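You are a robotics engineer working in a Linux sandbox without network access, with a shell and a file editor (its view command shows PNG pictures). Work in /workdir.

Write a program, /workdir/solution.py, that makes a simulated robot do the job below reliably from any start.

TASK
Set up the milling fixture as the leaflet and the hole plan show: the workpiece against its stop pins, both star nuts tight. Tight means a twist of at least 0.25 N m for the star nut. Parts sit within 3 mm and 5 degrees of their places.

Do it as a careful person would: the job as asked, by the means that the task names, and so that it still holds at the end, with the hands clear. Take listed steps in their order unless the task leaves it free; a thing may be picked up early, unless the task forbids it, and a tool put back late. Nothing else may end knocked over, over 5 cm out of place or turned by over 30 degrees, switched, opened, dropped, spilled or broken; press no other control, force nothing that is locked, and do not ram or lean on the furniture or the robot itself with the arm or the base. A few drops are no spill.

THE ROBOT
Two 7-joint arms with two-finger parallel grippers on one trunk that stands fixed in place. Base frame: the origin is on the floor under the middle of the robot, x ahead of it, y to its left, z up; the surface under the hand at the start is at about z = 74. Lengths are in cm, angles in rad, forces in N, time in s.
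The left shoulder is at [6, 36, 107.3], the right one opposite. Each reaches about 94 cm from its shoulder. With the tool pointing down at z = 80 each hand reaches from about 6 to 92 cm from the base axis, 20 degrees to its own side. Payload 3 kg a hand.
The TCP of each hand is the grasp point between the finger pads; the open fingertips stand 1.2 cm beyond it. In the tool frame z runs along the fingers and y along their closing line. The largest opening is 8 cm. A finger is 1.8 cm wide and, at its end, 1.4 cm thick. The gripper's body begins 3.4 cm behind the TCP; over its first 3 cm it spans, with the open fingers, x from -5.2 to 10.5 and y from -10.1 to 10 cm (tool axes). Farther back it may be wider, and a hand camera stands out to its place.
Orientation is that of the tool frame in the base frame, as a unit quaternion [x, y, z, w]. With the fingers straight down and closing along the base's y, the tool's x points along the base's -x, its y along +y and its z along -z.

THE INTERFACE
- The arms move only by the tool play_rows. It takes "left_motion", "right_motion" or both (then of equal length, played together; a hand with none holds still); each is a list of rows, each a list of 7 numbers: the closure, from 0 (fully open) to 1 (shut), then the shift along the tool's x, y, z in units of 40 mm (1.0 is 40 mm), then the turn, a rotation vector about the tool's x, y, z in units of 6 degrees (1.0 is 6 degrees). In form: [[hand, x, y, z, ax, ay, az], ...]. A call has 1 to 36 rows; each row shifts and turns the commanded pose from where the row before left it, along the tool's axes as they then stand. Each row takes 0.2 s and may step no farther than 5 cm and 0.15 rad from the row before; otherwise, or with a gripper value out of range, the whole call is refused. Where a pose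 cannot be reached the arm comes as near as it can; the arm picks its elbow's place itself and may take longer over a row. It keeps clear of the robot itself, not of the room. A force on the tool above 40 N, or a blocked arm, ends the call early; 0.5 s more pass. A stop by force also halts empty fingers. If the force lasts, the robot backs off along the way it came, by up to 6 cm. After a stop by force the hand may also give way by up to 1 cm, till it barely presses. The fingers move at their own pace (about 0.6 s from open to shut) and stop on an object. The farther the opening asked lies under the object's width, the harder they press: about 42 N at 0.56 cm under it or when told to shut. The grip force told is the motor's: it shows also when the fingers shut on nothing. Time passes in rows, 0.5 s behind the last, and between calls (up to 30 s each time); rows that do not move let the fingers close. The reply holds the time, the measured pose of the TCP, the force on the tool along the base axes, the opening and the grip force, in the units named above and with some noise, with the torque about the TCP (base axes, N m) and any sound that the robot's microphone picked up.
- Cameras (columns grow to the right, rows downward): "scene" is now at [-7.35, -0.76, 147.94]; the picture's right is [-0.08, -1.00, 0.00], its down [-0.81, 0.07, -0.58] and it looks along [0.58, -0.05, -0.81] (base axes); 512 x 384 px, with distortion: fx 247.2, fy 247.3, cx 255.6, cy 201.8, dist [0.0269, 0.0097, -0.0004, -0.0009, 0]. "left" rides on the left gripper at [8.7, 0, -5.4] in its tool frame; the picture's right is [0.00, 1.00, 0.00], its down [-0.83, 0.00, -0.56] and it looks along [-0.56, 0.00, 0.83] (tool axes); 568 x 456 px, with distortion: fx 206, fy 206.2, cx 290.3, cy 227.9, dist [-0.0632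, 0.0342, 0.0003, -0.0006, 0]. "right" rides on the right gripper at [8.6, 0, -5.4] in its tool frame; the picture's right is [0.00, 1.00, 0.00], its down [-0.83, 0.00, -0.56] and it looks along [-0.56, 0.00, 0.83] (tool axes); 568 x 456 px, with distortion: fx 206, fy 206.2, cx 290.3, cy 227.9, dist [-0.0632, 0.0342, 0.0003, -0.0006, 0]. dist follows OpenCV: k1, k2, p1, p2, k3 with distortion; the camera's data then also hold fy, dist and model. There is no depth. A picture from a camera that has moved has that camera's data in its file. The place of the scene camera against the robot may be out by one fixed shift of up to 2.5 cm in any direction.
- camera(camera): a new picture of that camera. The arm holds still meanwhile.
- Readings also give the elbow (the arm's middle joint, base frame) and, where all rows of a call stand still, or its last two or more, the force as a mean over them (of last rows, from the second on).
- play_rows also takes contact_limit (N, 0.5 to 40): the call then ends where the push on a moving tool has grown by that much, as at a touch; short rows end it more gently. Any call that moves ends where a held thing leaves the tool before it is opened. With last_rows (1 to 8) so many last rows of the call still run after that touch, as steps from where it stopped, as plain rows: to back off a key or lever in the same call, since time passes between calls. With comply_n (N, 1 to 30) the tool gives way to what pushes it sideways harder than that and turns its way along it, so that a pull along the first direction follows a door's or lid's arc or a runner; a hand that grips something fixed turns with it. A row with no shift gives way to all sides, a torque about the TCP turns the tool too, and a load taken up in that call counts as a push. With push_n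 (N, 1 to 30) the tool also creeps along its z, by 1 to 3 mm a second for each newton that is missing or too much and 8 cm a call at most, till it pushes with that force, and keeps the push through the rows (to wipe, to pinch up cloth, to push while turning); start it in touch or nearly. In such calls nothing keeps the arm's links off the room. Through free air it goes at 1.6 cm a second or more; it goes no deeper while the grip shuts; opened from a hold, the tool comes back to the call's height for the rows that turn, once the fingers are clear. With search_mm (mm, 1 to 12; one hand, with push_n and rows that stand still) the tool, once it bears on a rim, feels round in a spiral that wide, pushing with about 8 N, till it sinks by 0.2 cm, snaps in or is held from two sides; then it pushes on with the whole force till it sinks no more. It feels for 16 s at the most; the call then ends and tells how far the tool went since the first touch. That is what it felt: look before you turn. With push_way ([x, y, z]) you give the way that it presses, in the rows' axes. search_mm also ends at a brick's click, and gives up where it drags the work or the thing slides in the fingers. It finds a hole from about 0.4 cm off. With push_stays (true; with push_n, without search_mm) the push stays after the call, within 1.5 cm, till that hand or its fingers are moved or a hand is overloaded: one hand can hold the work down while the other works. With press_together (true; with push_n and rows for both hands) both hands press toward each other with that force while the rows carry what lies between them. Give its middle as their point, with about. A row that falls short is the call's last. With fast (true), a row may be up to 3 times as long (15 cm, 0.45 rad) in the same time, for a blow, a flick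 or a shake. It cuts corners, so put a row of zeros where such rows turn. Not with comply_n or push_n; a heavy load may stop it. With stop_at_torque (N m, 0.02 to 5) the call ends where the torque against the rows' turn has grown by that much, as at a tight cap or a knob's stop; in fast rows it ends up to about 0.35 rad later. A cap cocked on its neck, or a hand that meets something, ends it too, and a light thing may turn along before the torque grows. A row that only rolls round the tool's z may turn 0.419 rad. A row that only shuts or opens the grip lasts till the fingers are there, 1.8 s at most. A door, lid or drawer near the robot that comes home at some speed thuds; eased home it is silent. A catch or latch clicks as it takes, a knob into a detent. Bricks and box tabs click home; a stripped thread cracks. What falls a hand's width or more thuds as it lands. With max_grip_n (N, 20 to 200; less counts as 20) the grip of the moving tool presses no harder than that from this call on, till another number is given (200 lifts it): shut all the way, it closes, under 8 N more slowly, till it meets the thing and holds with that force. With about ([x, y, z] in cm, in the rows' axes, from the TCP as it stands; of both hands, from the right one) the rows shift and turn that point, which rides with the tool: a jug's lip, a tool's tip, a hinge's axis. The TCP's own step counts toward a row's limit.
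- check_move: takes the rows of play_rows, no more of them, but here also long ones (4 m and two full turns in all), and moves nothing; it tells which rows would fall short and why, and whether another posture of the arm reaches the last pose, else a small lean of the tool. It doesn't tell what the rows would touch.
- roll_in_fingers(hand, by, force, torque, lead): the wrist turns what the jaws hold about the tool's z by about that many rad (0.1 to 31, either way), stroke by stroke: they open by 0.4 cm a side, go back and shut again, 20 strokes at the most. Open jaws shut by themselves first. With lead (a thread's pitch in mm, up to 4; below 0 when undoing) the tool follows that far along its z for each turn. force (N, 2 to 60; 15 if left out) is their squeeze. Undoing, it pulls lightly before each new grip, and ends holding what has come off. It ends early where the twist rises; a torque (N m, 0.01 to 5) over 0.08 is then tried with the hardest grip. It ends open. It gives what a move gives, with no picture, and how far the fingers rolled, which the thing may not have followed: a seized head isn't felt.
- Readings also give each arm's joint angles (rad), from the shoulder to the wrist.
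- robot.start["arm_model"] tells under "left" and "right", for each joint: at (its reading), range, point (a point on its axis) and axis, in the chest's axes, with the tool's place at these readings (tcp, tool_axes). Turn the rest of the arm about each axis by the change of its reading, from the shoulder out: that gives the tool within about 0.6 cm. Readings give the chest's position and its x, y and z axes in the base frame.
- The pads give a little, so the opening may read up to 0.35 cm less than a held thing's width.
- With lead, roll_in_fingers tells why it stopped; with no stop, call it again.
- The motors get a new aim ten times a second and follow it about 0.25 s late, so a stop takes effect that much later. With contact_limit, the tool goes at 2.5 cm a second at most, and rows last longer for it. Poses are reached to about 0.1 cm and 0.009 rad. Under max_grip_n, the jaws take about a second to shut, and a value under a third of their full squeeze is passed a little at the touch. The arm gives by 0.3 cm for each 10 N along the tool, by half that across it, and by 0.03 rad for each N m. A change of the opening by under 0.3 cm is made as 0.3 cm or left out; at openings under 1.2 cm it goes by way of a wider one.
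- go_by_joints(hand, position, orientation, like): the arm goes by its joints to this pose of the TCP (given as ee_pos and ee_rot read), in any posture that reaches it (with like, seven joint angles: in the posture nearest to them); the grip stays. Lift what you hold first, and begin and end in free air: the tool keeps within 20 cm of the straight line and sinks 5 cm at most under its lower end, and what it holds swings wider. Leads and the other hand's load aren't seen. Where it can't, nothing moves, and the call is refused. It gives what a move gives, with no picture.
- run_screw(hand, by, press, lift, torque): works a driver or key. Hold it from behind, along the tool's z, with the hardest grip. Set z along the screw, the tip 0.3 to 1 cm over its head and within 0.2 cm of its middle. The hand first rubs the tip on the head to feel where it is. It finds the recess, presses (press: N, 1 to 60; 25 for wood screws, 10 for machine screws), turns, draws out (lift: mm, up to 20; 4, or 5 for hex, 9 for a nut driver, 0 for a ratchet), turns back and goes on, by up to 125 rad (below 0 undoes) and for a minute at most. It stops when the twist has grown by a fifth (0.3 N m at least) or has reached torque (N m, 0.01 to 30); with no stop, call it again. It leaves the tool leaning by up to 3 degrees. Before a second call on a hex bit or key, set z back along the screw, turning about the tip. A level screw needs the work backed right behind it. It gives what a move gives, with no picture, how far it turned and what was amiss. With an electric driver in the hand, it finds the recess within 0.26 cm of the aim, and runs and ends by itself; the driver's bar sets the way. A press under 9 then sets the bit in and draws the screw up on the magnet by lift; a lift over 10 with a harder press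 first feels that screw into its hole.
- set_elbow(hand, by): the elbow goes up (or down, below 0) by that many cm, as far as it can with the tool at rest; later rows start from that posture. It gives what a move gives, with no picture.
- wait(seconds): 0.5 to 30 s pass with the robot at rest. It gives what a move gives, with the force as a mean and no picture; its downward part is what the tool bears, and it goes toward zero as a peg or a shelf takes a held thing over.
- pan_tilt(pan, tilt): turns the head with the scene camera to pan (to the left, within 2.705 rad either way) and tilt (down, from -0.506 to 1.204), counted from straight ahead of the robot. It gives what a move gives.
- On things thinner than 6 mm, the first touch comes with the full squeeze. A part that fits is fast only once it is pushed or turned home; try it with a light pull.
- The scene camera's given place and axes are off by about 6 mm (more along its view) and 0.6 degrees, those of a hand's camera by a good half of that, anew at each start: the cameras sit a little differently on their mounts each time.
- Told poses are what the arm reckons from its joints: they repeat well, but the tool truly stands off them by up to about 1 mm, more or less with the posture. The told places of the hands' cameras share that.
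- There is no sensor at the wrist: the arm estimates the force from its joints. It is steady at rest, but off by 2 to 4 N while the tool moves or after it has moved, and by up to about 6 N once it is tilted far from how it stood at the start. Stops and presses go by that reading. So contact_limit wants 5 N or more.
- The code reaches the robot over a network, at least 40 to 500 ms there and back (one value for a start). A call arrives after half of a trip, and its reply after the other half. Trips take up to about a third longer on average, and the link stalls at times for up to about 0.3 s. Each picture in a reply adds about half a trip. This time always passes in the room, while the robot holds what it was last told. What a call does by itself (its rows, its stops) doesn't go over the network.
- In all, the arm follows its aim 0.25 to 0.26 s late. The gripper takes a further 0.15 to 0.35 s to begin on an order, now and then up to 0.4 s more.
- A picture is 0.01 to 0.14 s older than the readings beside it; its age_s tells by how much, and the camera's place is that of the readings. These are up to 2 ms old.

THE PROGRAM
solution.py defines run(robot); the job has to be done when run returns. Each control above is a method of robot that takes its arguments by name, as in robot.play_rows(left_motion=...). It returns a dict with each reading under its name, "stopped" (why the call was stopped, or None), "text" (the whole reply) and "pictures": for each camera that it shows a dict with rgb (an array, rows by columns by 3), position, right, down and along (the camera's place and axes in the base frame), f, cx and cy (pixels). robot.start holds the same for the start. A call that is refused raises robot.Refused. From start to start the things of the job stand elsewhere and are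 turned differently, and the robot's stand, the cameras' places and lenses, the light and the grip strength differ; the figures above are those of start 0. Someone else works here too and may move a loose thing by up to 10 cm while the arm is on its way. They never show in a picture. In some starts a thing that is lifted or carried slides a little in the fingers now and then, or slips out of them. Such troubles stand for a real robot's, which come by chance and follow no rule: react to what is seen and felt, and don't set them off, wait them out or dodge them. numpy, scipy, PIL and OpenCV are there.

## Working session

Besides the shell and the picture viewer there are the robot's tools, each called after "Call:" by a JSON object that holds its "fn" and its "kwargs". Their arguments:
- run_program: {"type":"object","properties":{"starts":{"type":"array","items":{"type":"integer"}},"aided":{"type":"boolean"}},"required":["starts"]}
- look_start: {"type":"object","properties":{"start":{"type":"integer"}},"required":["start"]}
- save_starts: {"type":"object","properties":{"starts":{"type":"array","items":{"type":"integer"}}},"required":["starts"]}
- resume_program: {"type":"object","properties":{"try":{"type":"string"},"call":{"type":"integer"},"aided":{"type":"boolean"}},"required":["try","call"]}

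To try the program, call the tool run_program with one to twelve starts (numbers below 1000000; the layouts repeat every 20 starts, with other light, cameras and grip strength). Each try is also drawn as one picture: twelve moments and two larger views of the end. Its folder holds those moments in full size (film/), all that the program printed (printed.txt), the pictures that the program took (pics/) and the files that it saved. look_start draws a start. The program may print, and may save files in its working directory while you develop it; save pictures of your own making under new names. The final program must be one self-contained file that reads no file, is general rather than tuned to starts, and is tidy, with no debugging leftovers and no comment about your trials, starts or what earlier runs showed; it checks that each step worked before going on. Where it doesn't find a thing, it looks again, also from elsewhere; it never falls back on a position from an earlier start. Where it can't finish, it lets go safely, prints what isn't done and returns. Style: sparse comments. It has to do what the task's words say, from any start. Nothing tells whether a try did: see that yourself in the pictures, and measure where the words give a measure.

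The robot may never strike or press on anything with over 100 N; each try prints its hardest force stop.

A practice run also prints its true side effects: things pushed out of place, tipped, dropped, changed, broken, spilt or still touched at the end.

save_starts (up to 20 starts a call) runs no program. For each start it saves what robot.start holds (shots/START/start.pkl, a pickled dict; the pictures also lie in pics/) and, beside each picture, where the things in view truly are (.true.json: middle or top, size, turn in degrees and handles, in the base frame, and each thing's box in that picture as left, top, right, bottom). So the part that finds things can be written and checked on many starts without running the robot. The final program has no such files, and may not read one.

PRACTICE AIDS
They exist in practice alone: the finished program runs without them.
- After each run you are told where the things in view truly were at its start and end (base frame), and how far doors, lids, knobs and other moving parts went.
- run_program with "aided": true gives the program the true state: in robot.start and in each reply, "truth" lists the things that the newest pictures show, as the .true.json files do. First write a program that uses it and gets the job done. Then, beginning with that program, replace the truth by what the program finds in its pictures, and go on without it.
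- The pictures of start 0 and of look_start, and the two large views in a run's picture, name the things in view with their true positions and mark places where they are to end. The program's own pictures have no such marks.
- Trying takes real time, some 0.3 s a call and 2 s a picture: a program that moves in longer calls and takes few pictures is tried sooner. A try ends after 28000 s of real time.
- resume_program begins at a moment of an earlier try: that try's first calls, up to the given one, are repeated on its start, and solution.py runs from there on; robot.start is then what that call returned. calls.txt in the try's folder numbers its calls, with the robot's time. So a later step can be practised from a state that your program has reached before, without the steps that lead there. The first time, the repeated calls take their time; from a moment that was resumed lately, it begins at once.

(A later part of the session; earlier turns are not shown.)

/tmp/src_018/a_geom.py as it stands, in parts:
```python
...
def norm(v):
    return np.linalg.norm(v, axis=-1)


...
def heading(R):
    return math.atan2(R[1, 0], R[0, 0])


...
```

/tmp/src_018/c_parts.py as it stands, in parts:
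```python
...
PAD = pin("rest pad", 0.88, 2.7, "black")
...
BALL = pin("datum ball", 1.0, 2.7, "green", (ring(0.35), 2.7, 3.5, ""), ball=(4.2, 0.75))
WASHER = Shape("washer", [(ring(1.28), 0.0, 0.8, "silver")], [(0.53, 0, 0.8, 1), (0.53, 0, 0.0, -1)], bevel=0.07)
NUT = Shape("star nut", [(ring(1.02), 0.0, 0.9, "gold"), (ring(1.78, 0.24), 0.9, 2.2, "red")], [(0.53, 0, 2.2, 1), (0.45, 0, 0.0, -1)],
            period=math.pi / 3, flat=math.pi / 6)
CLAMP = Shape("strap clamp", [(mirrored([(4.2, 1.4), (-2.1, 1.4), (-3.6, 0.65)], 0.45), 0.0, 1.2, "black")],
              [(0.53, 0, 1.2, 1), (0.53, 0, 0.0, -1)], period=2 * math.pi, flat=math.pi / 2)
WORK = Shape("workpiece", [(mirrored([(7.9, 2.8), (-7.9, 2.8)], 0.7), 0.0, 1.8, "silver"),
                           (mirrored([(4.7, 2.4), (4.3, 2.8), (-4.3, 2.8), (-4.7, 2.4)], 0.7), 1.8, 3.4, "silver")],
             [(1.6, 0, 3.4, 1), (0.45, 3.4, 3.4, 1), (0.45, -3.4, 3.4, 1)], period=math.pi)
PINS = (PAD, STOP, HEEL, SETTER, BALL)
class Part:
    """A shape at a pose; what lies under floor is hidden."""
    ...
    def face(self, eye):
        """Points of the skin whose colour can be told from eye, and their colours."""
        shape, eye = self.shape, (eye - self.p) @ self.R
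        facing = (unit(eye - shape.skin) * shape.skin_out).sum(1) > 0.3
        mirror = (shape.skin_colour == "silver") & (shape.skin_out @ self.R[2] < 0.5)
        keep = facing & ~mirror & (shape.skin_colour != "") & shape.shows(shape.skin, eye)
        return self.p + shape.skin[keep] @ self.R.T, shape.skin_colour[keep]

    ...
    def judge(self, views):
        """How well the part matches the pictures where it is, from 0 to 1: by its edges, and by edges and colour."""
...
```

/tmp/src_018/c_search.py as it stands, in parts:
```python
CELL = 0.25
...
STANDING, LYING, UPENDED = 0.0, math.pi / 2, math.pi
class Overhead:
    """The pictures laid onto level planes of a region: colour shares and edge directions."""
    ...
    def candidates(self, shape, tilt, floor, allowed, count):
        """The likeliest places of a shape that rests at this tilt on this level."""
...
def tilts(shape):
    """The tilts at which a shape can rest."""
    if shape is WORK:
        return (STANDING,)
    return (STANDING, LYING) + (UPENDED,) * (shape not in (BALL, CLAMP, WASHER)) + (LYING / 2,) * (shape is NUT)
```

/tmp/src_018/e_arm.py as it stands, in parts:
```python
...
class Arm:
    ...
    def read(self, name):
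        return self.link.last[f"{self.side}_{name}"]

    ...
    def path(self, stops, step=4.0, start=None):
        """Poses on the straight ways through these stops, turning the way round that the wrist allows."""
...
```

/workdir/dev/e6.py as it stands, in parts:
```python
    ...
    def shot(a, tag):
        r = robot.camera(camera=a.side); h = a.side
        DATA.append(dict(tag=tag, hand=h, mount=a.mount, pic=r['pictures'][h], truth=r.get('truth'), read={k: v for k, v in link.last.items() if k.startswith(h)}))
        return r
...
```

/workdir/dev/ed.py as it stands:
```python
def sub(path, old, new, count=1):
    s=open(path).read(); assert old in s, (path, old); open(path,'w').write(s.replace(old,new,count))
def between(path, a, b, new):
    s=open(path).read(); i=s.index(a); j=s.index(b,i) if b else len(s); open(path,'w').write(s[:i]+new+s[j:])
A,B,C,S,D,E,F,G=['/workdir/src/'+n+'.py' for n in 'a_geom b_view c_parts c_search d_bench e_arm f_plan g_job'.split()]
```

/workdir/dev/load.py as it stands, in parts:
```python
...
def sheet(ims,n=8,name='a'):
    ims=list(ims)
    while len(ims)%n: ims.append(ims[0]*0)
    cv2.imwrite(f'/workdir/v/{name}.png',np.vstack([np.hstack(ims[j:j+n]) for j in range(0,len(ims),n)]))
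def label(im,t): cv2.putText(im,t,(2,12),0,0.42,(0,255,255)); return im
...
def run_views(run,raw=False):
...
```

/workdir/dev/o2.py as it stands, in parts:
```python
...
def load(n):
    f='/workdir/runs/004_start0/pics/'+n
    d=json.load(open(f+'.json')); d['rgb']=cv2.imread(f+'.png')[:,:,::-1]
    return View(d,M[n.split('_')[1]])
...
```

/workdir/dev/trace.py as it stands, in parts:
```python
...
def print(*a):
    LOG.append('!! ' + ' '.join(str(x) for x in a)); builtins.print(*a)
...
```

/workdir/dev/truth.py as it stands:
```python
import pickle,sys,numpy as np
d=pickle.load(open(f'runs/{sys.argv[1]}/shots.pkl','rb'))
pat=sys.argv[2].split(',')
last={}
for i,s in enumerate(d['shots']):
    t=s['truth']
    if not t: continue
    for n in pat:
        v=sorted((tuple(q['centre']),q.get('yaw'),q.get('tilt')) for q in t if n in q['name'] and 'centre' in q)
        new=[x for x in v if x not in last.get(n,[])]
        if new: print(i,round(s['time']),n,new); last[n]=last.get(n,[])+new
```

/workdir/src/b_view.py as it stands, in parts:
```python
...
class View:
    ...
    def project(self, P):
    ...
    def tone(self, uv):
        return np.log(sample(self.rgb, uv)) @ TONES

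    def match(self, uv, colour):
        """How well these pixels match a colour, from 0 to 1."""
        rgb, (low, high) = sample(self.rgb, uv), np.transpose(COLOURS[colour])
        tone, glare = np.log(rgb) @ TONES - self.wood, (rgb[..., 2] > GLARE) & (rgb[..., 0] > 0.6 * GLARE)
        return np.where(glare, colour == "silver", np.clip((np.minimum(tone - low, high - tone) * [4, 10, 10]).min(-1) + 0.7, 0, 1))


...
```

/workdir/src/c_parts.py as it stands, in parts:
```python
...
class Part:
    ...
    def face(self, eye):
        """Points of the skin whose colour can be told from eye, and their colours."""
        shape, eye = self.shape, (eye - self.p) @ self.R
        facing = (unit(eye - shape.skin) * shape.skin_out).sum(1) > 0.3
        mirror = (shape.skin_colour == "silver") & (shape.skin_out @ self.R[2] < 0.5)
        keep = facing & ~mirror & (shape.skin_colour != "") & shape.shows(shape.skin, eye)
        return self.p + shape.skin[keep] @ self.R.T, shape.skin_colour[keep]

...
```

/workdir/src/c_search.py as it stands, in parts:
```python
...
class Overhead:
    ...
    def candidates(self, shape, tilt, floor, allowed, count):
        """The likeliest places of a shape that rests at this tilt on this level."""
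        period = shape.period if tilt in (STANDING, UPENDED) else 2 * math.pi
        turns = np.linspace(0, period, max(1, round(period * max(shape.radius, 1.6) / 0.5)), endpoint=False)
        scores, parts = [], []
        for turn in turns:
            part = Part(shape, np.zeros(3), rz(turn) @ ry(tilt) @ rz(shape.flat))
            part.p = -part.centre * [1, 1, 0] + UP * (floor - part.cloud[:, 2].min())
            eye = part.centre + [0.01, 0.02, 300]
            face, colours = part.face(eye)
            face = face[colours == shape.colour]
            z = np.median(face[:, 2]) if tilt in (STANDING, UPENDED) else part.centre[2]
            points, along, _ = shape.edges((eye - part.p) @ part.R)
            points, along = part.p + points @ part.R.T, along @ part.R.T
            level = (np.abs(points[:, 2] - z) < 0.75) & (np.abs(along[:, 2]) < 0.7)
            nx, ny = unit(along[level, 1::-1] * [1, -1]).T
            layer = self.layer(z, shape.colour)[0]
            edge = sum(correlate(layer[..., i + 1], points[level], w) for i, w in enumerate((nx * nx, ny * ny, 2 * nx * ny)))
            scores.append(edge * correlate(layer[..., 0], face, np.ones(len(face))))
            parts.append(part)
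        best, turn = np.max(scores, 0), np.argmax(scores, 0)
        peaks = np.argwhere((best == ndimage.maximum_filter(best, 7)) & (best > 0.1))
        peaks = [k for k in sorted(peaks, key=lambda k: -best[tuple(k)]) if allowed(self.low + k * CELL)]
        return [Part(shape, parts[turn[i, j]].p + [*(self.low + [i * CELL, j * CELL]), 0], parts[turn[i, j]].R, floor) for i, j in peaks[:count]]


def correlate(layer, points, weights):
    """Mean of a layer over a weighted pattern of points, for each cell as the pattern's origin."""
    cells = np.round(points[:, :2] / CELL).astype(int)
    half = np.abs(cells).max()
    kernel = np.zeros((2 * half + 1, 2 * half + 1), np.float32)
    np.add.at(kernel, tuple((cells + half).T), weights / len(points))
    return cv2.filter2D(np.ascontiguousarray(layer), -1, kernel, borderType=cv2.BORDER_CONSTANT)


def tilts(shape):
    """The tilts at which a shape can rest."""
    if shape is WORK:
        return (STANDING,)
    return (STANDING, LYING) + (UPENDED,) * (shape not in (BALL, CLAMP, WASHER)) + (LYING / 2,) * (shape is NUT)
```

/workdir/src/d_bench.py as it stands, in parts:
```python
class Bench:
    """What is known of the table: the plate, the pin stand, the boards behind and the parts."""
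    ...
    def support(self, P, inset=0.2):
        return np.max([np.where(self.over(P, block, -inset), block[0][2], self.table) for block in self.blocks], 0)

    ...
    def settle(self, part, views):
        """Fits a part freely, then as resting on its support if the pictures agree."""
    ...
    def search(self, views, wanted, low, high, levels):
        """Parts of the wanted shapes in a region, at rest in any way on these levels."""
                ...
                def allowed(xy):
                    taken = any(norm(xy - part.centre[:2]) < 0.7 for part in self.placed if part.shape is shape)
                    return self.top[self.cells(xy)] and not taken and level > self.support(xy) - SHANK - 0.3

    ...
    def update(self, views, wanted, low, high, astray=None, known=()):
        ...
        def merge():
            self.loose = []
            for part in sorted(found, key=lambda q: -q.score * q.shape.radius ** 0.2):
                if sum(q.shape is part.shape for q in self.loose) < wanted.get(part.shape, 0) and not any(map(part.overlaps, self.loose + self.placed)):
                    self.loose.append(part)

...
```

View /workdir/v/a.png

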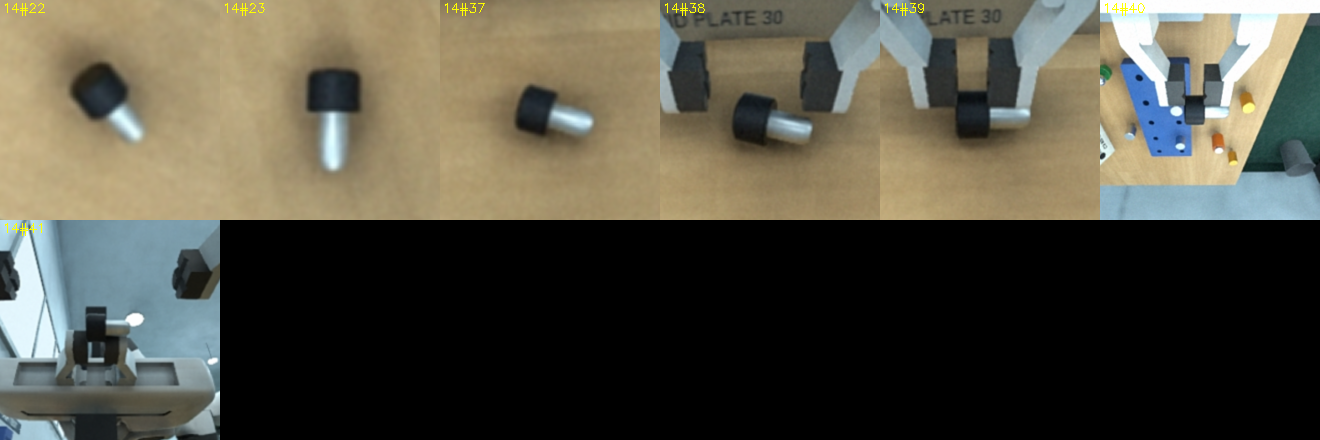

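```bash
cd /workdir && python3 dev/truth.py 020_start114 'rest pad' | cut -c1-120 | head -5; cat > dev/t28.py <<'E'
exec(open('/workdir/dev/load.py').read())
SH={s.name:s for s in PINS+(WASHER,NUT,CLAMP,WORK)}
def bench_of(u):
    b=Bench(u['middle'],heading(u['R'])); b.blocks=u['blocks']; b.walls=u['walls']; b.top=np.unpackbits(u['top'])[:b.top.size].reshape(b.top.shape).astype(bool)
    def un(L):
        o=[]
        for n,p,R,fl,sc,sh,re in L:
            q=Part(SH[n],p,R,fl); q.score,q.sharp,q.resting=sc,sh,re; o.append(q)
        return o
    b.loose,b.placed=un(u['loose']),un(u['placed']); return b
def f(q): return f'<{q.shape.name} {q.centre} t{math.degrees(q.tilt):.0f} s{q.score:.2f} e{q.sharp:.2f} {"r"*q.resting}>'
if __name__=='__main__':
    V,S=run_views(sys.argv[1]); u=S['updates'][int(sys.argv[2])]; b=bench_of(u); vs=[V[i] for i in u['views']]; sh=SH[u['astray']]
    print(u['views'])
    o=Overhead(vs,np.maximum(u['low'],b.low),np.minimum(u['high'],b.high))
    for t in tilts(sh):
        for g in o.candidates(sh,t,b.table,lambda xy:True,4):
            q=b.settle(g,vs); print(round(t,2),g.centre,f(q),[round(float(q.judge([v])[1]),2) for v in vs])
E
python3 dev/t28.py 020_start114 1; tail -32 runs/020_start114/calls.txt | head -3; grep -n '22[0-5]\.' runs/020_start114/calls.txt
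```

```text
0 8 rest pad [((56.7, -9.7, 75.3), -97.0, 0), ((77.6, 12.8, 75.3), 175.0, 0), ((79.7, 35.8, 75.3), -95.0, 0)]
20 94 rest pad [((53.4, -17.4, 74.9), -23.0, 90)]
27 131 rest pad [((79.6, 35.8, 75.3), -95.0, 0)]
28 136 rest pad [((70.5, -9.0, 84.7), -65.0, 0)]
29 140 rest pad [((70.6, -9.0, 77.9), -65.0, 0)]
[21, 22, 23, 24]
0.0 [ 54.1  -16.09  76.06] <rest pad [ 53.95 -16.3   75.5 ] t7 s0.39 e0.51 > [0.39, 0.48, 0.23, 0.34]
0.0 [47.6  -7.84 76.06] <rest pad [47.51 -7.73 76.06] t0 s0.20 e0.28 r> [0.2, 0.32, 0.01, 0.32]
0.0 [70.6  -5.84 76.06] <rest pad [70.69 -5.43 76.77] t0 s0.17 e0.34 r> [0.14, 0.16, 0.17, 0.16]
0.0 [47.85 -4.59 76.06] <rest pad [47.52 -4.55 76.06] t0 s0.15 e0.21 r> [0.2, 0.2, 0.01, 0.18]
1.57 [ 53.6  -16.59  74.84] <rest pad [ 53.83 -16.56  74.84] t90 s0.44 e0.74 r> [0.33, 0.35, 0.52, 0.64]
1.57 [47.1  -5.59 74.84] <rest pad [47.12 -5.52 74.71] t93 s0.20 e0.31 > [0.25, 0.29, 0.02, 0.32]
1.57 [42.85 -9.84 74.84] <rest pad [42.79 -9.77 74.85] t90 s0.26 e0.26 r> [0.18, 0.27, 0.25, 0.23]
1.57 [47.1  -4.59 74.84] <rest pad [47.14 -4.54 74.82] t94 s0.20 e0.27 > [0.21, 0.27, 0.03, 0.27]
3.14 [ 53.85 -16.59  74.56] <rest pad [ 53.83 -16.58  74.56] t180 s0.47 e0.60 r> [0.37, 0.43, 0.42, 0.46]
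3.14 [43.6  -9.84 74.56] <rest pad [43.3  -9.82 74.56] t180 s0.25 e0.25 r> [0.09, 0.35, 0.27, 0.19]
3.14 [71.6  -5.59 74.56] <rest pad [71.68 -5.5  75.26] t180 s0.14 e0.33 r> [0.1, 0.04, 0.05, 0.17]
3.14 [47.35 -4.34 74.56] <rest pad [47.17 -4.18 74.56] t180 s0.13 e0.21 r> [0.11, 0.2, 0.01, 0.19]
129 225.3 s play_rows
130 226.4 s play_rows
131 227.4 s play_rows
128:128 224.3 s play_rows
129:129 225.3 s play_rows
```

```bash
cd /workdir && cat > dev/t29.py <<'E'
exec(open('/workdir/dev/t28.py').read().split("if __name__")[0])
V,S=run_views('020_start114'); u=S['updates'][1]; b=bench_of(u); vs=[V[i] for i in u['views']]
o=Overhead(vs,np.maximum(u['low'],b.low),np.minimum(u['high'],b.high))
q=b.settle(o.candidates(PAD,LYING,b.table,lambda xy:True,1)[0],vs)
for v in vs:
    P,c=q.face(v.p); uv=v.project(P); t=v.tone(uv)-v.wood
    print(len(P),np.percentile(t,[10,50,90],axis=0).T.round(2).tolist(),v.match(uv,'black').mean())
E
python3 dev/t29.py
cat > dev/t30.py <<'E'
# all hypotheses near true fallen parts in hunts: rank by several keys
exec(open('/workdir/dev/t28.py').read().split("if __name__")[0])
out=[]
for run in sorted(os.path.basename(os.path.dirname(p)) for pat in sys.argv[1:] for p in glob.glob(f'/workdir/runs/{pat}*/shots.pkl')):
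    V,S=run_views(run)
    for n,u in enumerate(S['updates']):
        if not u['astray'] or len(u['views'])>8 or SH[u['astray']] in (CLAMP,WORK,WASHER): continue
        b=bench_of(u); vs=[V[i] for i in u['views']]; sh=SH[u['astray']]
        T={}
        for v in vs:
            for t in v.shot['truth'] or []:
                if KIND.get(t['name']) is sh: T[tuple(np.round(np.array(t['centre'])/1.5))]=t
        T=[t for t in T.values() if (np.array(t['centre'][:2])>u['low']+2).all() and (np.array(t['centre'][:2])<u['high']-2).all() and not any(norm(q.centre-t['centre'])<1.5 for q in b.placed)]
        for t in T:
            c=np.array(t['centre']); lv=b.support(c)
            def levels(s): return [(lv-(0.1 if lv>b.table else 0),k) for k in tilts(s)]+[(b.table+0.6,STANDING)]
            F=[q for q in b.search(vs,{sh:1},c[:2]-6,c[:2]+6,levels) if norm(q.centre-c)<2.5]
            out.append((run,n,sh.name,t['tilt'],[(math.degrees(q.tilt),q.score,q.sharp,norm(q.p+q.R[:,2]*sh.height/2-c)) for q in F]))
        for i in u['views']: list.__setitem__(V,i,None) if False else None
    del V
pickle.dump(out,open(f'/tmp/t30_{sys.argv[1]}.pkl','wb'))
E
(timeout 560 python3 dev/t30.py 018 & timeout 560 python3 dev/t30.py 019 020 & wait); ls /tmp/t30*
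```

```text
30 [[-1.58, -1.31, -1.02], [-0.23, -0.0, 0.05], [-0.13, 0.03, 0.38]] 0.48009409586588536
30 [[-1.39, -1.12, -0.9], [-0.26, -0.01, 0.04], [-0.09, 0.02, 0.37]] 0.47216007232666013
10 [[-1.39, -1.32, -1.06], [-0.28, -0.24, -0.06], [0.12, 0.35, 0.38]] 0.9849283409118652
10 [[-1.35, -1.18, -0.84], [-0.27, -0.24, -0.05], [0.1, 0.35, 0.37]] 0.9933430385589599
/tmp/t30_018.pkl
/tmp/t30_019.pkl
```

```bash
cd /workdir && cat > dev/t31.py <<'E'
import pickle,glob,numpy as np
O=[x for f in glob.glob('/tmp/t30_*.pkl') for x in pickle.load(open(f,'rb'))]
print(len(O),'cases; none found',sum(not x[4] for x in O))
for name,key in dict(score=lambda h:h[1],ss=lambda h:h[1]*h[2],sss=lambda h:h[1]*h[2]**2,sharp=lambda h:h[2]).items():
    bad=[]
    for run,n,sh,t,H in O:
        if not H: continue
        ok=lambda h: min(abs(h[0]-t),abs(180-h[0]-t) if 60<t<120 else 999)<25 and h[3]<0.6
        h=max(H,key=key)
        if not ok(h) and any(map(ok,H)): bad.append((run[4:],n,sh,t,np.round(h,2).tolist(),np.round(max(filter(ok,H),key=key),2).tolist()))
    print(name,len(bad)); [print('   ',b) for b in bad[:6]]
m=[]
for run,n,sh,t,H in O:
    ok=lambda h: min(abs(h[0]-t),abs(180-h[0]-t) if 60<t<120 else 999)<25 and h[3]<0.6
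    if not any(map(ok,H)): print('no right one',run,n,sh,t,np.round(sorted(H,key=lambda h:-h[1])[:2],2).tolist())
E
python3 dev/t31.py | cut -c1-200
```

```text
128 cases; none found 1
score 4
    ('start75', 6, 'stop pin', 90, [180.0, 0.41, 0.45, 1.08], [86.05, 0.4, 0.51, 0.44])
    ('start78', 2, 'rest pad', 73, [180.0, 0.59, 0.62, 0.93], [89.99, 0.59, 0.61, 0.11])
    ('start81', 1, 'rest pad', 73, [0.0, 0.75, 0.77, 1.66], [75.1, 0.57, 0.76, 0.17])
    ('start114', 1, 'rest pad', 90, [180.0, 0.47, 0.6, 1.02], [90.0, 0.43, 0.73, 0.23])
ss 3
    ('start78', 2, 'rest pad', 73, [180.0, 0.59, 0.62, 0.93], [89.99, 0.59, 0.61, 0.11])
    ('start81', 1, 'rest pad', 73, [0.0, 0.75, 0.77, 1.66], [75.1, 0.57, 0.76, 0.17])
    ('start91', 3, 'rest pad', 73, [180.0, 0.49, 0.52, 0.97], [89.99, 0.49, 0.5, 0.23])
sss 3
    ('start78', 2, 'rest pad', 73, [180.0, 0.59, 0.62, 0.93], [89.99, 0.59, 0.61, 0.11])
    ('start81', 1, 'rest pad', 73, [0.0, 0.75, 0.77, 1.66], [75.1, 0.57, 0.76, 0.17])
    ('start91', 3, 'rest pad', 73, [180.0, 0.49, 0.52, 0.97], [89.99, 0.49, 0.5, 0.23])
sharp 3
    ('start78', 2, 'rest pad', 73, [180.0, 0.59, 0.62, 0.93], [89.99, 0.59, 0.61, 0.11])
    ('start81', 1, 'rest pad', 73, [0.0, 0.75, 0.77, 1.66], [75.1, 0.57, 0.76, 0.17])
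    ('start91', 3, 'rest pad', 73, [180.0, 0.49, 0.52, 0.97], [89.99, 0.49, 0.5, 0.23])
no right one 018_start74 4 rest pad 90 [[170.78, 0.58, 0.6, 0.87], [90.0, 0.47, 0.51, 0.71]]
no right one 018_start75 3 stop pin 90 [[176.22, 0.32, 0.38, 0.86]]
no right one 018_start75 8 stop pin 90 [[0.0, 0.34, 0.37, 1.03], [90.0, 0.32, 0.35, 2.06]]
no right one 018_start79 3 star nut 0 []
no right one 018_start85 6 stop pin 90 [[90.0, 0.34, 0.47, 0.61], [0.0, 0.32, 0.41, 1.12]]
no right one 018_start91 8 rest pad 0 [[180.0, 0.69, 0.7, 1.61], [75.71, 0.4, 0.48, 1.21]]
no right one 018_start91 9 rest pad 0 [[180.0, 0.67, 0.68, 1.61], [90.0, 0.37, 0.4, 1.35]]
no right one 018_start91 10 rest pad 0 [[180.0, 0.67, 0.68, 1.61], [90.0, 0.37, 0.4, 1.35]]
no right one 018_start91 11 rest pad 0 [[180.0, 0.64, 0.65, 1.61], [90.0, 0.38, 0.4, 1.35]]
no right one 018_start91 12 rest pad 0 [[180.0, 0.67, 0.68, 1.61], [76.71, 0.4, 0.49, 1.21]]
```

```bash
cd /workdir && python3 - <<'E'
exec(open('dev/ed.py').read())
sub(C,'''mirror = (shape.skin_colour == "silver") &''','''mirror = np.isin(shape.skin_colour, ("silver", "black")) &''')
sub(S,'''    return (STANDING, LYING) + (UPENDED,) * (shape not in (BALL, CLAMP, WASHER)) + (LYING / 2,) * (shape is NUT)
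''','''    leaning = {NUT: (math.radians(45),), PAD: (math.radians(74),)}
    return (STANDING, LYING) + (UPENDED,) * (shape not in (BALL, CLAMP, WASHER)) + leaning.get(shape, ())
''')
E
time (timeout 560 python3 dev/t30.py 018 & timeout 560 python3 dev/t30.py 019 020 & wait); python3 dev/t31.py | cut -c1-200 | grep -v start91;  python3 dev/truth.py 018_start91 'rest pad' | tail -5 | cut -c1-120
```

```text
128 cases; none found 1
score 2
    ('start75', 6, 'stop pin', 90, [180.0, 0.41, 0.45, 1.08], [86.05, 0.4, 0.51, 0.44])
    ('start81', 1, 'rest pad', 73, [0.0, 0.76, 0.77, 1.66], [75.1, 0.74, 0.76, 0.17])
ss 1
    ('start81', 1, 'rest pad', 73, [0.0, 0.76, 0.77, 1.66], [75.1, 0.74, 0.76, 0.17])
sss 1
    ('start81', 1, 'rest pad', 73, [0.0, 0.76, 0.77, 1.66], [75.1, 0.74, 0.76, 0.17])
sharp 1
    ('start81', 1, 'rest pad', 73, [0.0, 0.76, 0.77, 1.66], [75.1, 0.74, 0.76, 0.17])
no right one 018_start74 4 rest pad 90 [[170.78, 0.58, 0.6, 0.87], [90.0, 0.49, 0.51, 0.71]]
no right one 018_start75 3 stop pin 90 [[176.22, 0.32, 0.38, 0.86]]
no right one 018_start75 8 stop pin 90 [[0.0, 0.34, 0.37, 1.03], [90.0, 0.32, 0.35, 2.06]]
no right one 018_start77 4 rest pad 73 [[180.0, 0.53, 0.57, 0.95], [90.0, 0.48, 0.5, 1.34]]
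no right one 018_start79 3 star nut 0 []
no right one 018_start85 6 stop pin 90 [[90.0, 0.34, 0.47, 0.61], [0.0, 0.32, 0.41, 1.12]]
98 710 rest pad [((44.4, 36.2, 75.3), 122.0, 0)]
100 717 rest pad [((44.4, 36.2, 75.4), 122.0, 1)]
101 723 rest pad [((50.6, -20.9, 83.3), -88.0, 1)]
102 727 rest pad [((50.5, -21.5, 77.9), -88.0, 1)]
103 742 rest pad [((50.0, -21.6, 76.0), -81.0, 0)]
real	0m45.256s
user	0m52.899s
sys	0m0.488s
```

```bash
cd /workdir && cat > dev/t32.py <<'E'
exec(open('/workdir/dev/t28.py').read().split("if __name__")[0])
ims=[]
for a in sys.argv[1:]:
    run,n,tilt=a.split(':'); V,S=run_views(run); u=S['updates'][int(n)]; b=bench_of(u); vs=[V[i] for i in u['views']][:4]; sh=SH[u['astray']]
    T=[[t for t in v.shot['truth'] if KIND.get(t['name']) is sh and t['tilt']==int(tilt) and (np.array(t['centre'][:2])>u['low']+2).all() and (np.array(t['centre'][:2])<u['high']-2).all() and not any(norm(q.centre-t['centre'])<0.5 for q in b.placed)] for v in vs]
    print(a,[[(t['centre'],t['yaw']) for t in x] for x in T])
    c=np.array([x for x in T if x][-1][0]['centre']); q=Part(sh,c-sh.centre,np.eye(3))
    for v in vs:
        cc=v.project(c); k=140/2/(4*206/norm(c-v.p)); M=np.array([[k,0,70-k*cc[0]],[0,k,70-k*cc[1]]])
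        ims.append(label(np.ascontiguousarray(cv2.warpAffine((v.rgb-8).astype(np.uint8)[...,::-1],M,(140,140),flags=cv2.INTER_CUBIC)[::-1,::-1]),a[9:]))
sheet(ims)
E
python3 dev/t32.py 018_start74:4:90 018_start77:4:73 018_start75:3:90 018_start75:8:90 018_start85:6:90 018_start91:8:0 | cut -c1-220
```

```text
018_start74:4:90 [[([73.3, -1.5, 77.1], 100.0)], [([73.3, -1.5, 77.1], 100.0)], [([73.3, -1.5, 77.1], 100.0)], [([73.3, -1.5, 77.1], 100.0)]]
018_start77:4:73 [[([54.4, -4.1, 77.0], 62.0)], [([54.4, -4.1, 77.0], 62.0)], [([54.4, -4.1, 77.0], 62.0)], [([54.4, -4.1, 77.0], 62.0)]]
018_start75:3:90 [[([50.7, 29.1, 77.1], -178.0), ([64.9, 37.2, 75.1], -49.0)], [([50.7, 29.1, 77.1], -178.0), ([64.9, 37.2, 75.1], -49.0)], [([50.7, 29.1, 77.1], -178.0), ([64.9, 37.2, 75.1], -49.0)], [([50.7, 29.1, 77.1
018_start75:8:90 [[([50.2, 8.4, 77.3], -163.0), ([61.3, 9.0, 77.2], -28.0)], [([50.2, 8.4, 77.3], -163.0), ([61.3, 9.0, 77.2], -28.0)], [([50.2, 8.4, 77.3], -163.0), ([61.3, 9.0, 77.2], -28.0)], [([50.2, 8.4, 77.3], -163
018_start85:6:90 [[([64.1, 36.0, 75.1], -155.0)], [([64.1, 36.0, 75.1], -155.0)], [([64.1, 36.0, 75.1], -155.0)], [([64.1, 36.0, 75.1], -155.0)]]
018_start91:8:0 [[([50.0, -21.6, 76.0], -81.0), ([47.2, -15.5, 76.0], 10.0), ([50.4, -9.5, 76.0], 105.0)], [([50.0, -21.6, 76.0], -81.0), ([47.2, -15.5, 76.0], 10.0), ([50.4, -9.5, 76.0], 105.0)], [([50.0, -21.6, 76.0], 
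```

View /workdir/v/a.png

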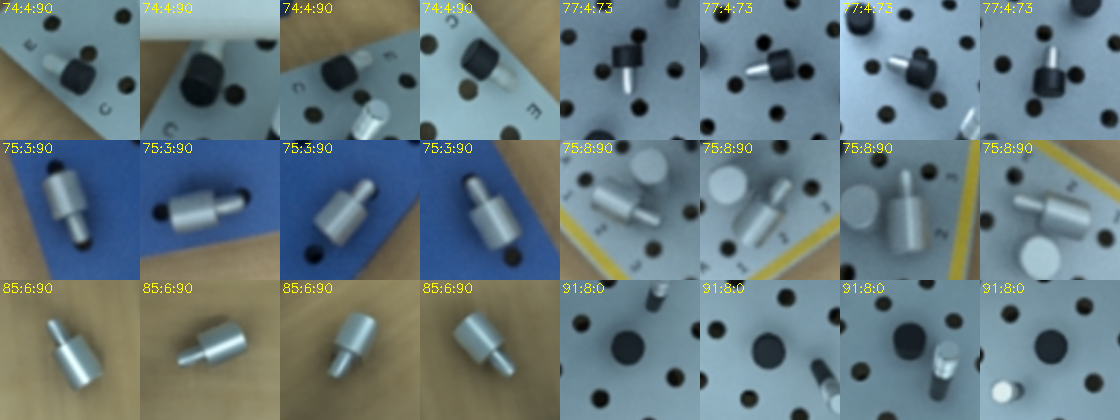

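```bash
cd /workdir && python3 - <<'E'
exec(open('dev/ed.py').read())
between(S,'''        best, turn = np.max(scores, 0)''','''

def correlate''','''        scores = np.array(scores)
        peaks = np.argwhere((scores == ndimage.maximum_filter(scores, (3, 7, 7), mode="wrap")) & (scores > 0.1))
        peaks = [k for k in sorted(peaks, key=lambda k: -scores[tuple(k)]) if allowed(self.low + k[1:] * CELL)]
        chosen = peaks[:count if tilt in (STANDING, UPENDED) and shape is not CLAMP else 3 * count]
        return [Part(shape, parts[k[0]].p + [*(self.low + k[1:] * CELL), 0], parts[k[0]].R, floor) for k in chosen]
''')
sub(D,'key=lambda q: -q.score * q.shape.radius ** 0.2','key=lambda q: -q.score * q.sharp * q.shape.radius ** 0.4')
E
time (timeout 560 python3 dev/t30.py 018 & timeout 560 python3 dev/t30.py 019 020 & wait); python3 dev/t31.py | cut -c1-200 | grep -v start91; cat dev/t26.py | head -40
```

```text
128 cases; none found 1
score 3
    ('start75', 6, 'stop pin', 90, [180.0, 0.41, 0.45, 1.08], [86.05, 0.4, 0.51, 0.44])
    ('start81', 1, 'rest pad', 73, [0.0, 0.76, 0.77, 1.66], [75.1, 0.74, 0.76, 0.17])
    ('start129', 1, 'heel post', 90, [91.99, 0.67, 0.69, 1.5], [90.0, 0.56, 0.75, 0.11])
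ss 2
    ('start81', 1, 'rest pad', 73, [0.0, 0.76, 0.77, 1.66], [75.1, 0.74, 0.76, 0.17])
    ('start129', 1, 'heel post', 90, [91.99, 0.67, 0.69, 1.5], [90.0, 0.56, 0.75, 0.11])
sss 2
    ('start81', 1, 'rest pad', 73, [0.0, 0.76, 0.77, 1.66], [75.1, 0.74, 0.76, 0.17])
    ('start129', 1, 'heel post', 90, [91.99, 0.67, 0.69, 1.5], [90.0, 0.56, 0.75, 0.11])
sharp 1
    ('start81', 1, 'rest pad', 73, [0.0, 0.76, 0.77, 1.66], [75.1, 0.74, 0.76, 0.17])
no right one 018_start75 3 stop pin 90 [[176.22, 0.32, 0.38, 0.86], [90.0, 0.3, 0.4, 0.86]]
no right one 018_start79 3 star nut 0 []
no right one 018_start85 6 stop pin 90 [[90.0, 0.53, 0.55, 1.49], [90.0, 0.34, 0.47, 0.61]]
exec(open('/workdir/dev/load.py').read())
def f(q): return f'{q.shape.name} {q.centre} t{math.degrees(q.tilt):.0f} s{q.score:.2f} e{q.sharp:.2f} {"r"*q.resting}'
for run,cases in (('017_start66',[(86,STOP,(59.7,12.3))]),('017_start68',[(28,PAD,(38.5,9)),(63,PAD,(40,5.3))]),('017_start71',[(38,PAD,(52.8,-6)),(54,PAD,(50.6,-21))]),('017_start70',[(181,NUT,(41.4,-33.3))]),('017_start65',[(67,STOP,(54,-6.6)),(63,STOP,(54,-6.6))])):
    V,S=run_views(run); B=Bench(S['middle'],S['yaw']); B.map_room(V[1:19])
    for n,shape,c in cases:
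        c=np.array(c); B.loose=[]; t=time.time()
        B.update(V[n:n+4],{shape:2},c-8,c+8,shape)
        print(run,n,round(time.time()-t),[f(q) for q in B.loose], B.shows_plate(V[n:n+4]))
real	1m21.399s
user	1m36.880s
sys	0m0.495s
```

```bash
cd /workdir && wc -l src/*.py && cat build.sh && cat src/a_geom.py src/b_view.py
```

```text
  100 src/a_geom.py
  163 src/b_view.py
  230 src/c_parts.py
   76 src/c_search.py
  203 src/d_bench.py
  233 src/e_arm.py
  127 src/f_plan.py
  470 src/g_job.py
 1602 total
#!/bin/sh
# usage: build.sh [extra dev files]
cd /workdir; cat src/*.py "$@" > solution.py; python3 -m py_compile solution.py && wc -l solution.py
import contextlib
import itertools
import math

import cv2
import numpy as np
from scipy import ndimage
from scipy.optimize import least_squares
from scipy.sparse import csgraph
from scipy.spatial import cKDTree
from scipy.spatial.transform import Rotation

DOWN = np.diag([-1.0, 1.0, -1.0])
SIDE, UP = np.eye(3)[1:]
TIP = 1.2

TABLE = 74.0
PITCH = 3.0
HOLE_R = 0.52
PLATE_HALF = np.array([15.0, 9.0])
PLATE_THICK = 2.2
STAND_THICK = 2.0
SHANK = 1.5
STUDS = ("C2", "C8")
STUD_TOP = 6.0
GRID = np.array([[(c - 4) * PITCH, (r - 2) * PITCH, 0.0] for r in range(5) for c in range(9)])


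class Trouble(Exception):
    """A step went wrong and has to be taken up again."""


class Stuck(Trouble):
    """An arm did not reach the end of its way."""


def rot(v):
    return cv2.Rodrigues(np.array(v, float))[0]


def rotvec(R):
    return Rotation.from_matrix(R).as_rotvec()


def rz(a):
    return rot([0, 0, a])


def ry(a):
    return rot([0, a, 0])


def norm(v):
    return np.linalg.norm(v, axis=-1)


def unit(v):
    return v / np.maximum(norm(v), 1e-9)[..., None]


def wrap(a, period=2 * math.pi):
    return (a + period / 2) % period - period / 2


def swing(a, b):
    """Rotation vector of the shortest turn from direction a to direction b."""
    axis = np.cross(a, b)
    return unit(axis) * math.atan2(norm(axis), a @ b)


def heading(R):
    return math.atan2(R[1, 0], R[0, 0])


def tool_frame(yaw, lean=0.0):
    """Fingers down; a positive lean lifts the camera's side."""
    return rz(yaw) @ ry(lean) @ DOWN


def sample(img, uv):
    """Bilinear samples of a picture at points of any shape."""
    flat = np.asarray(uv, np.float32).reshape(-1, 2)
    grid = np.vstack([flat, np.zeros((256 - len(flat) % 256, 2), np.float32)]).reshape(-1, 256, 2)
    out = cv2.remap(img, grid, None, cv2.INTER_LINEAR, borderMode=cv2.BORDER_REPLICATE)
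    return out.reshape(-1, *img.shape[2:])[:len(flat)].reshape(uv.shape[:-1] + img.shape[2:])


def lattice(low, high, step, z=0.0):
    x, y = np.meshgrid(np.arange(low[0], high[0], step), np.arange(low[1], high[1], step), indexing="ij")
    return np.stack([x, y, np.full_like(x, z)], -1)


def patches(mask):
    """The few largest connected patches of a mask, the largest first."""
    labels = ndimage.label(ndimage.binary_opening(np.pad(mask, 2, "edge"), iterations=2)[2:-2, 2:-2])[0]
    return [labels == k + 1 for k in np.argsort(-np.bincount(labels.ravel())[1:])[:4]]


def corners(low, high):
    return np.array([[x, y, z] for x in (low[0], high[0]) for y in (low[1], high[1]) for z in (low[2], high[2])])


# Brightness, red against green and blue against green, as logarithms relative to the table's wood: (low, high).
COLOURS = {
    "wood": ((-0.9, 0.5), (-0.14, 0.14), (-0.18, 0.12)),
    "black": ((-4.0, -0.55), (-0.45, 0.0), (0.05, 0.65)),
    "silver": ((-0.35, 2.0), (-0.42, -0.06), (0.18, 0.55)),
    "gold": ((-0.9, 0.5), (-0.15, 0.2), (-1.2, -0.26)),
    "red": ((-1.5, 0.3), (0.5, 1.6), (0.08, 0.6)),
    "orange": ((-1.3, 0.3), (0.26, 1.1), (-1.0, -0.02)),
    "green": ((-1.5, 0.3), (-1.8, -0.36), (-0.6, 0.12)),
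    "blue": ((-1.5, 0.3), (-1.2, -0.45), (0.62, 1.6)),
}
GLARE = 252.0
TONES = np.array([[1 / 3, 1, 0], [1 / 3, -1, -1], [1 / 3, 0, 1]], np.float32)


class View:
    """One picture with its camera; mount is the correction of the told camera pose."""

    def __init__(self, pic, mount=np.zeros(6)):
        self.rgb = cv2.GaussianBlur(np.asarray(pic["rgb"], np.float32) + 8, (0, 0), 0.6)
        self.told_p = np.array(pic["position"], float)
        self.told_R = Rotation.from_matrix(np.array([pic["right"], pic["down"], pic["along"]], float).T).as_matrix()
        self.focal = np.array([pic["f"], pic.get("fy", pic["f"])])
        self.centre = np.array([pic["cx"], pic["cy"]])
        self.dist = np.array(pic.get("dist", np.zeros(5)), float)
        self.clear = np.zeros(self.rgb.shape[:2], np.uint8)
        self.clear[4:-4, 4:-4] = 255
        self.wood = np.zeros(3)
        self.set_mount(mount)

    def set_mount(self, mount):
        self.p = self.told_p + self.told_R @ mount[:3]
        self.R = self.told_R @ rot(mount[3:6])

    def project(self, P):
        q = (P - self.p) @ self.R
        z = np.maximum(q[..., 2], 0.3)
        x, y = q[..., 0] / z, q[..., 1] / z
        r = np.minimum(x * x + y * y, 9.0)
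        k1, k2, p1, p2, k3 = self.dist
        g = 1 + r * (k1 + r * (k2 + r * k3))
        u = x * g + 2 * p1 * x * y + p2 * (r + 2 * x * x)
        v = y * g + 2 * p2 * x * y + p1 * (r + 2 * y * y)
        return np.stack([u, v], -1) * self.focal + self.centre

    def sees(self, uv):
        return sample(self.clear, uv) == 255

    def scale(self, P):
        """Pixels for each cm at a point."""
        return self.focal[0] / max((P - self.p) @ self.R[:, 2], 3.0)

    def mask_hand(self, p, R, width):
        """Blanks out the camera's own gripper."""
        w = width / 2
        pad = corners((-0.9, w + 0.1, -0.5), (0.9, w + 1.5, TIP - 0.15))
        finger = np.vstack([corners((-0.9, w + 0.1, -0.5), (0.9, w + 1.6, -0.5)), corners((-1.1, w + 0.3, -3.4), (1.1, w + 2.7, -2.3))])
        for block in (pad, pad * [1, -1, 1], finger, finger * [1, -1, 1]):
            cv2.fillConvexPoly(self.clear, cv2.convexHull(self.project(p + block @ R.T).round().astype(np.int32)), 0)
        self.clear[int(self.project(p + R @ [2.1, 0, -3.2])[1]):] = 0

    def tone(self, uv):
        return np.log(sample(self.rgb, uv)) @ TONES

    def match(self, uv, colour):
        """How well these pixels match a colour, from 0 to 1."""
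        rgb, (low, high) = sample(self.rgb, uv), np.transpose(COLOURS[colour])
        tone, glare = np.log(rgb) @ TONES - self.wood, (rgb[..., 2] > GLARE) & (rgb[..., 0] > 0.6 * GLARE)
        return np.where(glare, colour == "silver", np.clip((np.minimum(tone - low, high - tone) * [4, 10, 10]).min(-1) + 0.7, 0, 1))


def wood_tone(views, middle, yaw):
    """The median tone of the table round the plate."""
    spots = lattice(-PLATE_HALF - 9, PLATE_HALF + 9, 1.0, -PLATE_THICK)
    spots = middle + spots[(np.abs(spots[..., :2]) > PLATE_HALF + 3).any(-1)] @ rz(yaw).T
    return np.median(np.vstack([v.tone(uv)[v.sees(uv)] for v in views for uv in [v.project(spots)]]), axis=0)


def find_grid(view, z, least=30):
    """Rough middle and turn of the hole grid."""
    spots = lattice((20, -45), (95, 45), 1 / 6, z)
    uv = view.project(spots)
    grey = sample(np.log(view.rgb).mean(-1), uv)
    dark = cv2.morphologyEx(grey, cv2.MORPH_CLOSE, cv2.getStructuringElement(cv2.MORPH_ELLIPSE, (11, 11))) - grey
    dark = cv2.GaussianBlur(dark, (0, 0), 1.5) * view.sees(uv)
    pts = spots[(dark == ndimage.maximum_filter(dark, 9)) & (dark > 0.2)][:, :2]
    if len(pts) < least:
        return None
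    best = (least - 1, None, None)
    for i, j in cKDTree(pts).query_pairs(1.1 * PITCH):
        d = pts[j] - pts[i]
        q = (pts - pts[i]) @ rz(wrap(math.atan2(d[1], d[0]), math.pi / 2))[:2, :2] / PITCH
        k = np.round(q)
        A = np.c_[k, np.ones(len(k))]
        on = (np.abs(q - k).max(1) < 0.2) & (np.abs(k).max(1) <= 2)
        if norm(d) < 0.9 * PITCH or on.sum() < 12:
            continue
        for _ in range(3):
            M = np.linalg.lstsq(A[on], pts[on], rcond=None)[0]
            on = (norm(A @ M - pts) < 0.45) & (np.abs(k).max(1) <= 8)
        votes = np.zeros((17, 17))
        votes[k[on, 0].astype(int) + 8, k[on, 1].astype(int) + 8] = 1
        for shape, along in (((5, 9), 1), ((9, 5), 0)):
            total = ndimage.uniform_filter(votes, shape, mode="constant") * len(GRID)
            a, b = np.unravel_index(total.argmax(), total.shape)
            if total[a, b] > best[0] + 0.5:
                best = (total[a, b], np.array([a - 8, b - 8, 1]) @ M, math.atan2(M[along, 1], M[along, 0]))
    if best[1] is None:
        return None
    middle, yaw = np.append(best[1], z), best[2]
    stripe = np.array([[u, -8.35, 0] for u in range(-12, 13, 2)])
    blue = [np.median(view.tone(view.project(middle + stripe @ rz(a).T))[:, 2]) for a in (yaw, yaw + math.pi)]
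    return middle, wrap(yaw + math.pi * (blue[1] < blue[0]))


def hole_centres(view, middle, R, reach):
    """Indices and pixels of the holes whose rims are clean circles."""
    a = np.linspace(0, 2 * math.pi, 32, endpoint=False)
    spokes = np.stack([np.cos(a), np.sin(a), 0 * a], -1)
    A = np.c_[spokes[:, :2], np.ones(len(a))]
    grey, centre = view.rgb.mean(-1), GRID.copy()
    for span in (reach, 0.25, 0.2):
        r = np.linspace(max(HOLE_R - span, 0.05), HOLE_R + span, 31)
        uv = view.project(middle + (centre[:, None, None] + spokes[None, :, None] * r[:, None]) @ R.T)
        profile = sample(grey, uv)
        rise = np.maximum(np.diff(profile, axis=-1), 0) ** 2 + 1e-6
        edge = (rise * (r[1:] + r[:-1]) / 2).sum(-1) / rise.sum(-1)
        fit = edge @ np.linalg.pinv(A).T
        centre[:, :2] += fit[:, :2]
    step = np.log(profile[..., -3:].mean(-1) / profile[..., :3].mean(-1))
    good = ((edge - fit @ A.T).std(1) < 0.035) & (step.min(1) > 0.15) & (np.abs(fit[:, 2] - HOLE_R) < 0.1) & view.sees(uv).all((1, 2))
    return np.flatnonzero(good), view.project(middle + centre[good] @ R.T)


def calibrate(views, z):
    """Bundle adjustment on the holes: the camera's mount, and the plate's middle and turn."""
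    def misfit(x):
        for view in views:
            view.set_mount(x[:6])
        errors = [(v.project(x[6:9] + GRID[k] @ rz(x[9]).T) - uv).ravel() for v, (k, uv) in zip(views, holes)]
        return np.concatenate(errors + [x[:6] / [2, 2, 2, 0.03, 0.03, 0.03]])

    for view in views:
        view.set_mount(np.zeros(6))
    grids = [find_grid(view, z) for view in views]
    found = list(filter(None, grids))
    if len(found) < 3:
        return None
    middle, yaw = min(found, key=lambda a: sum(norm(a[0] - b[0]) + 5 * abs(wrap(a[1] - b[1])) for b in found))
    holes = []
    for view, grid in zip(views, grids):
        own, turn = grid or (middle, yaw)
        holes.append(hole_centres(view, middle + wrap(own - middle, PITCH), rz(yaw + wrap(turn - yaw, math.pi / 2)), 0.4))
    x = np.r_[np.zeros(6), middle, yaw]
    for _ in range(3):
        x = least_squares(misfit, x, loss="soft_l1", f_scale=0.5).x
        errors = misfit(x)
        holes = [hole_centres(view, x[6:9], rz(x[9]), 0.3) for view in views]
    if sum(len(k) > 12 for k, _ in holes) < 3 or np.median(np.abs(errors)) > 0.5 or norm(x[:3]) > 2.0:
        return None
    return x[:6], x[6:9], x[9]
```

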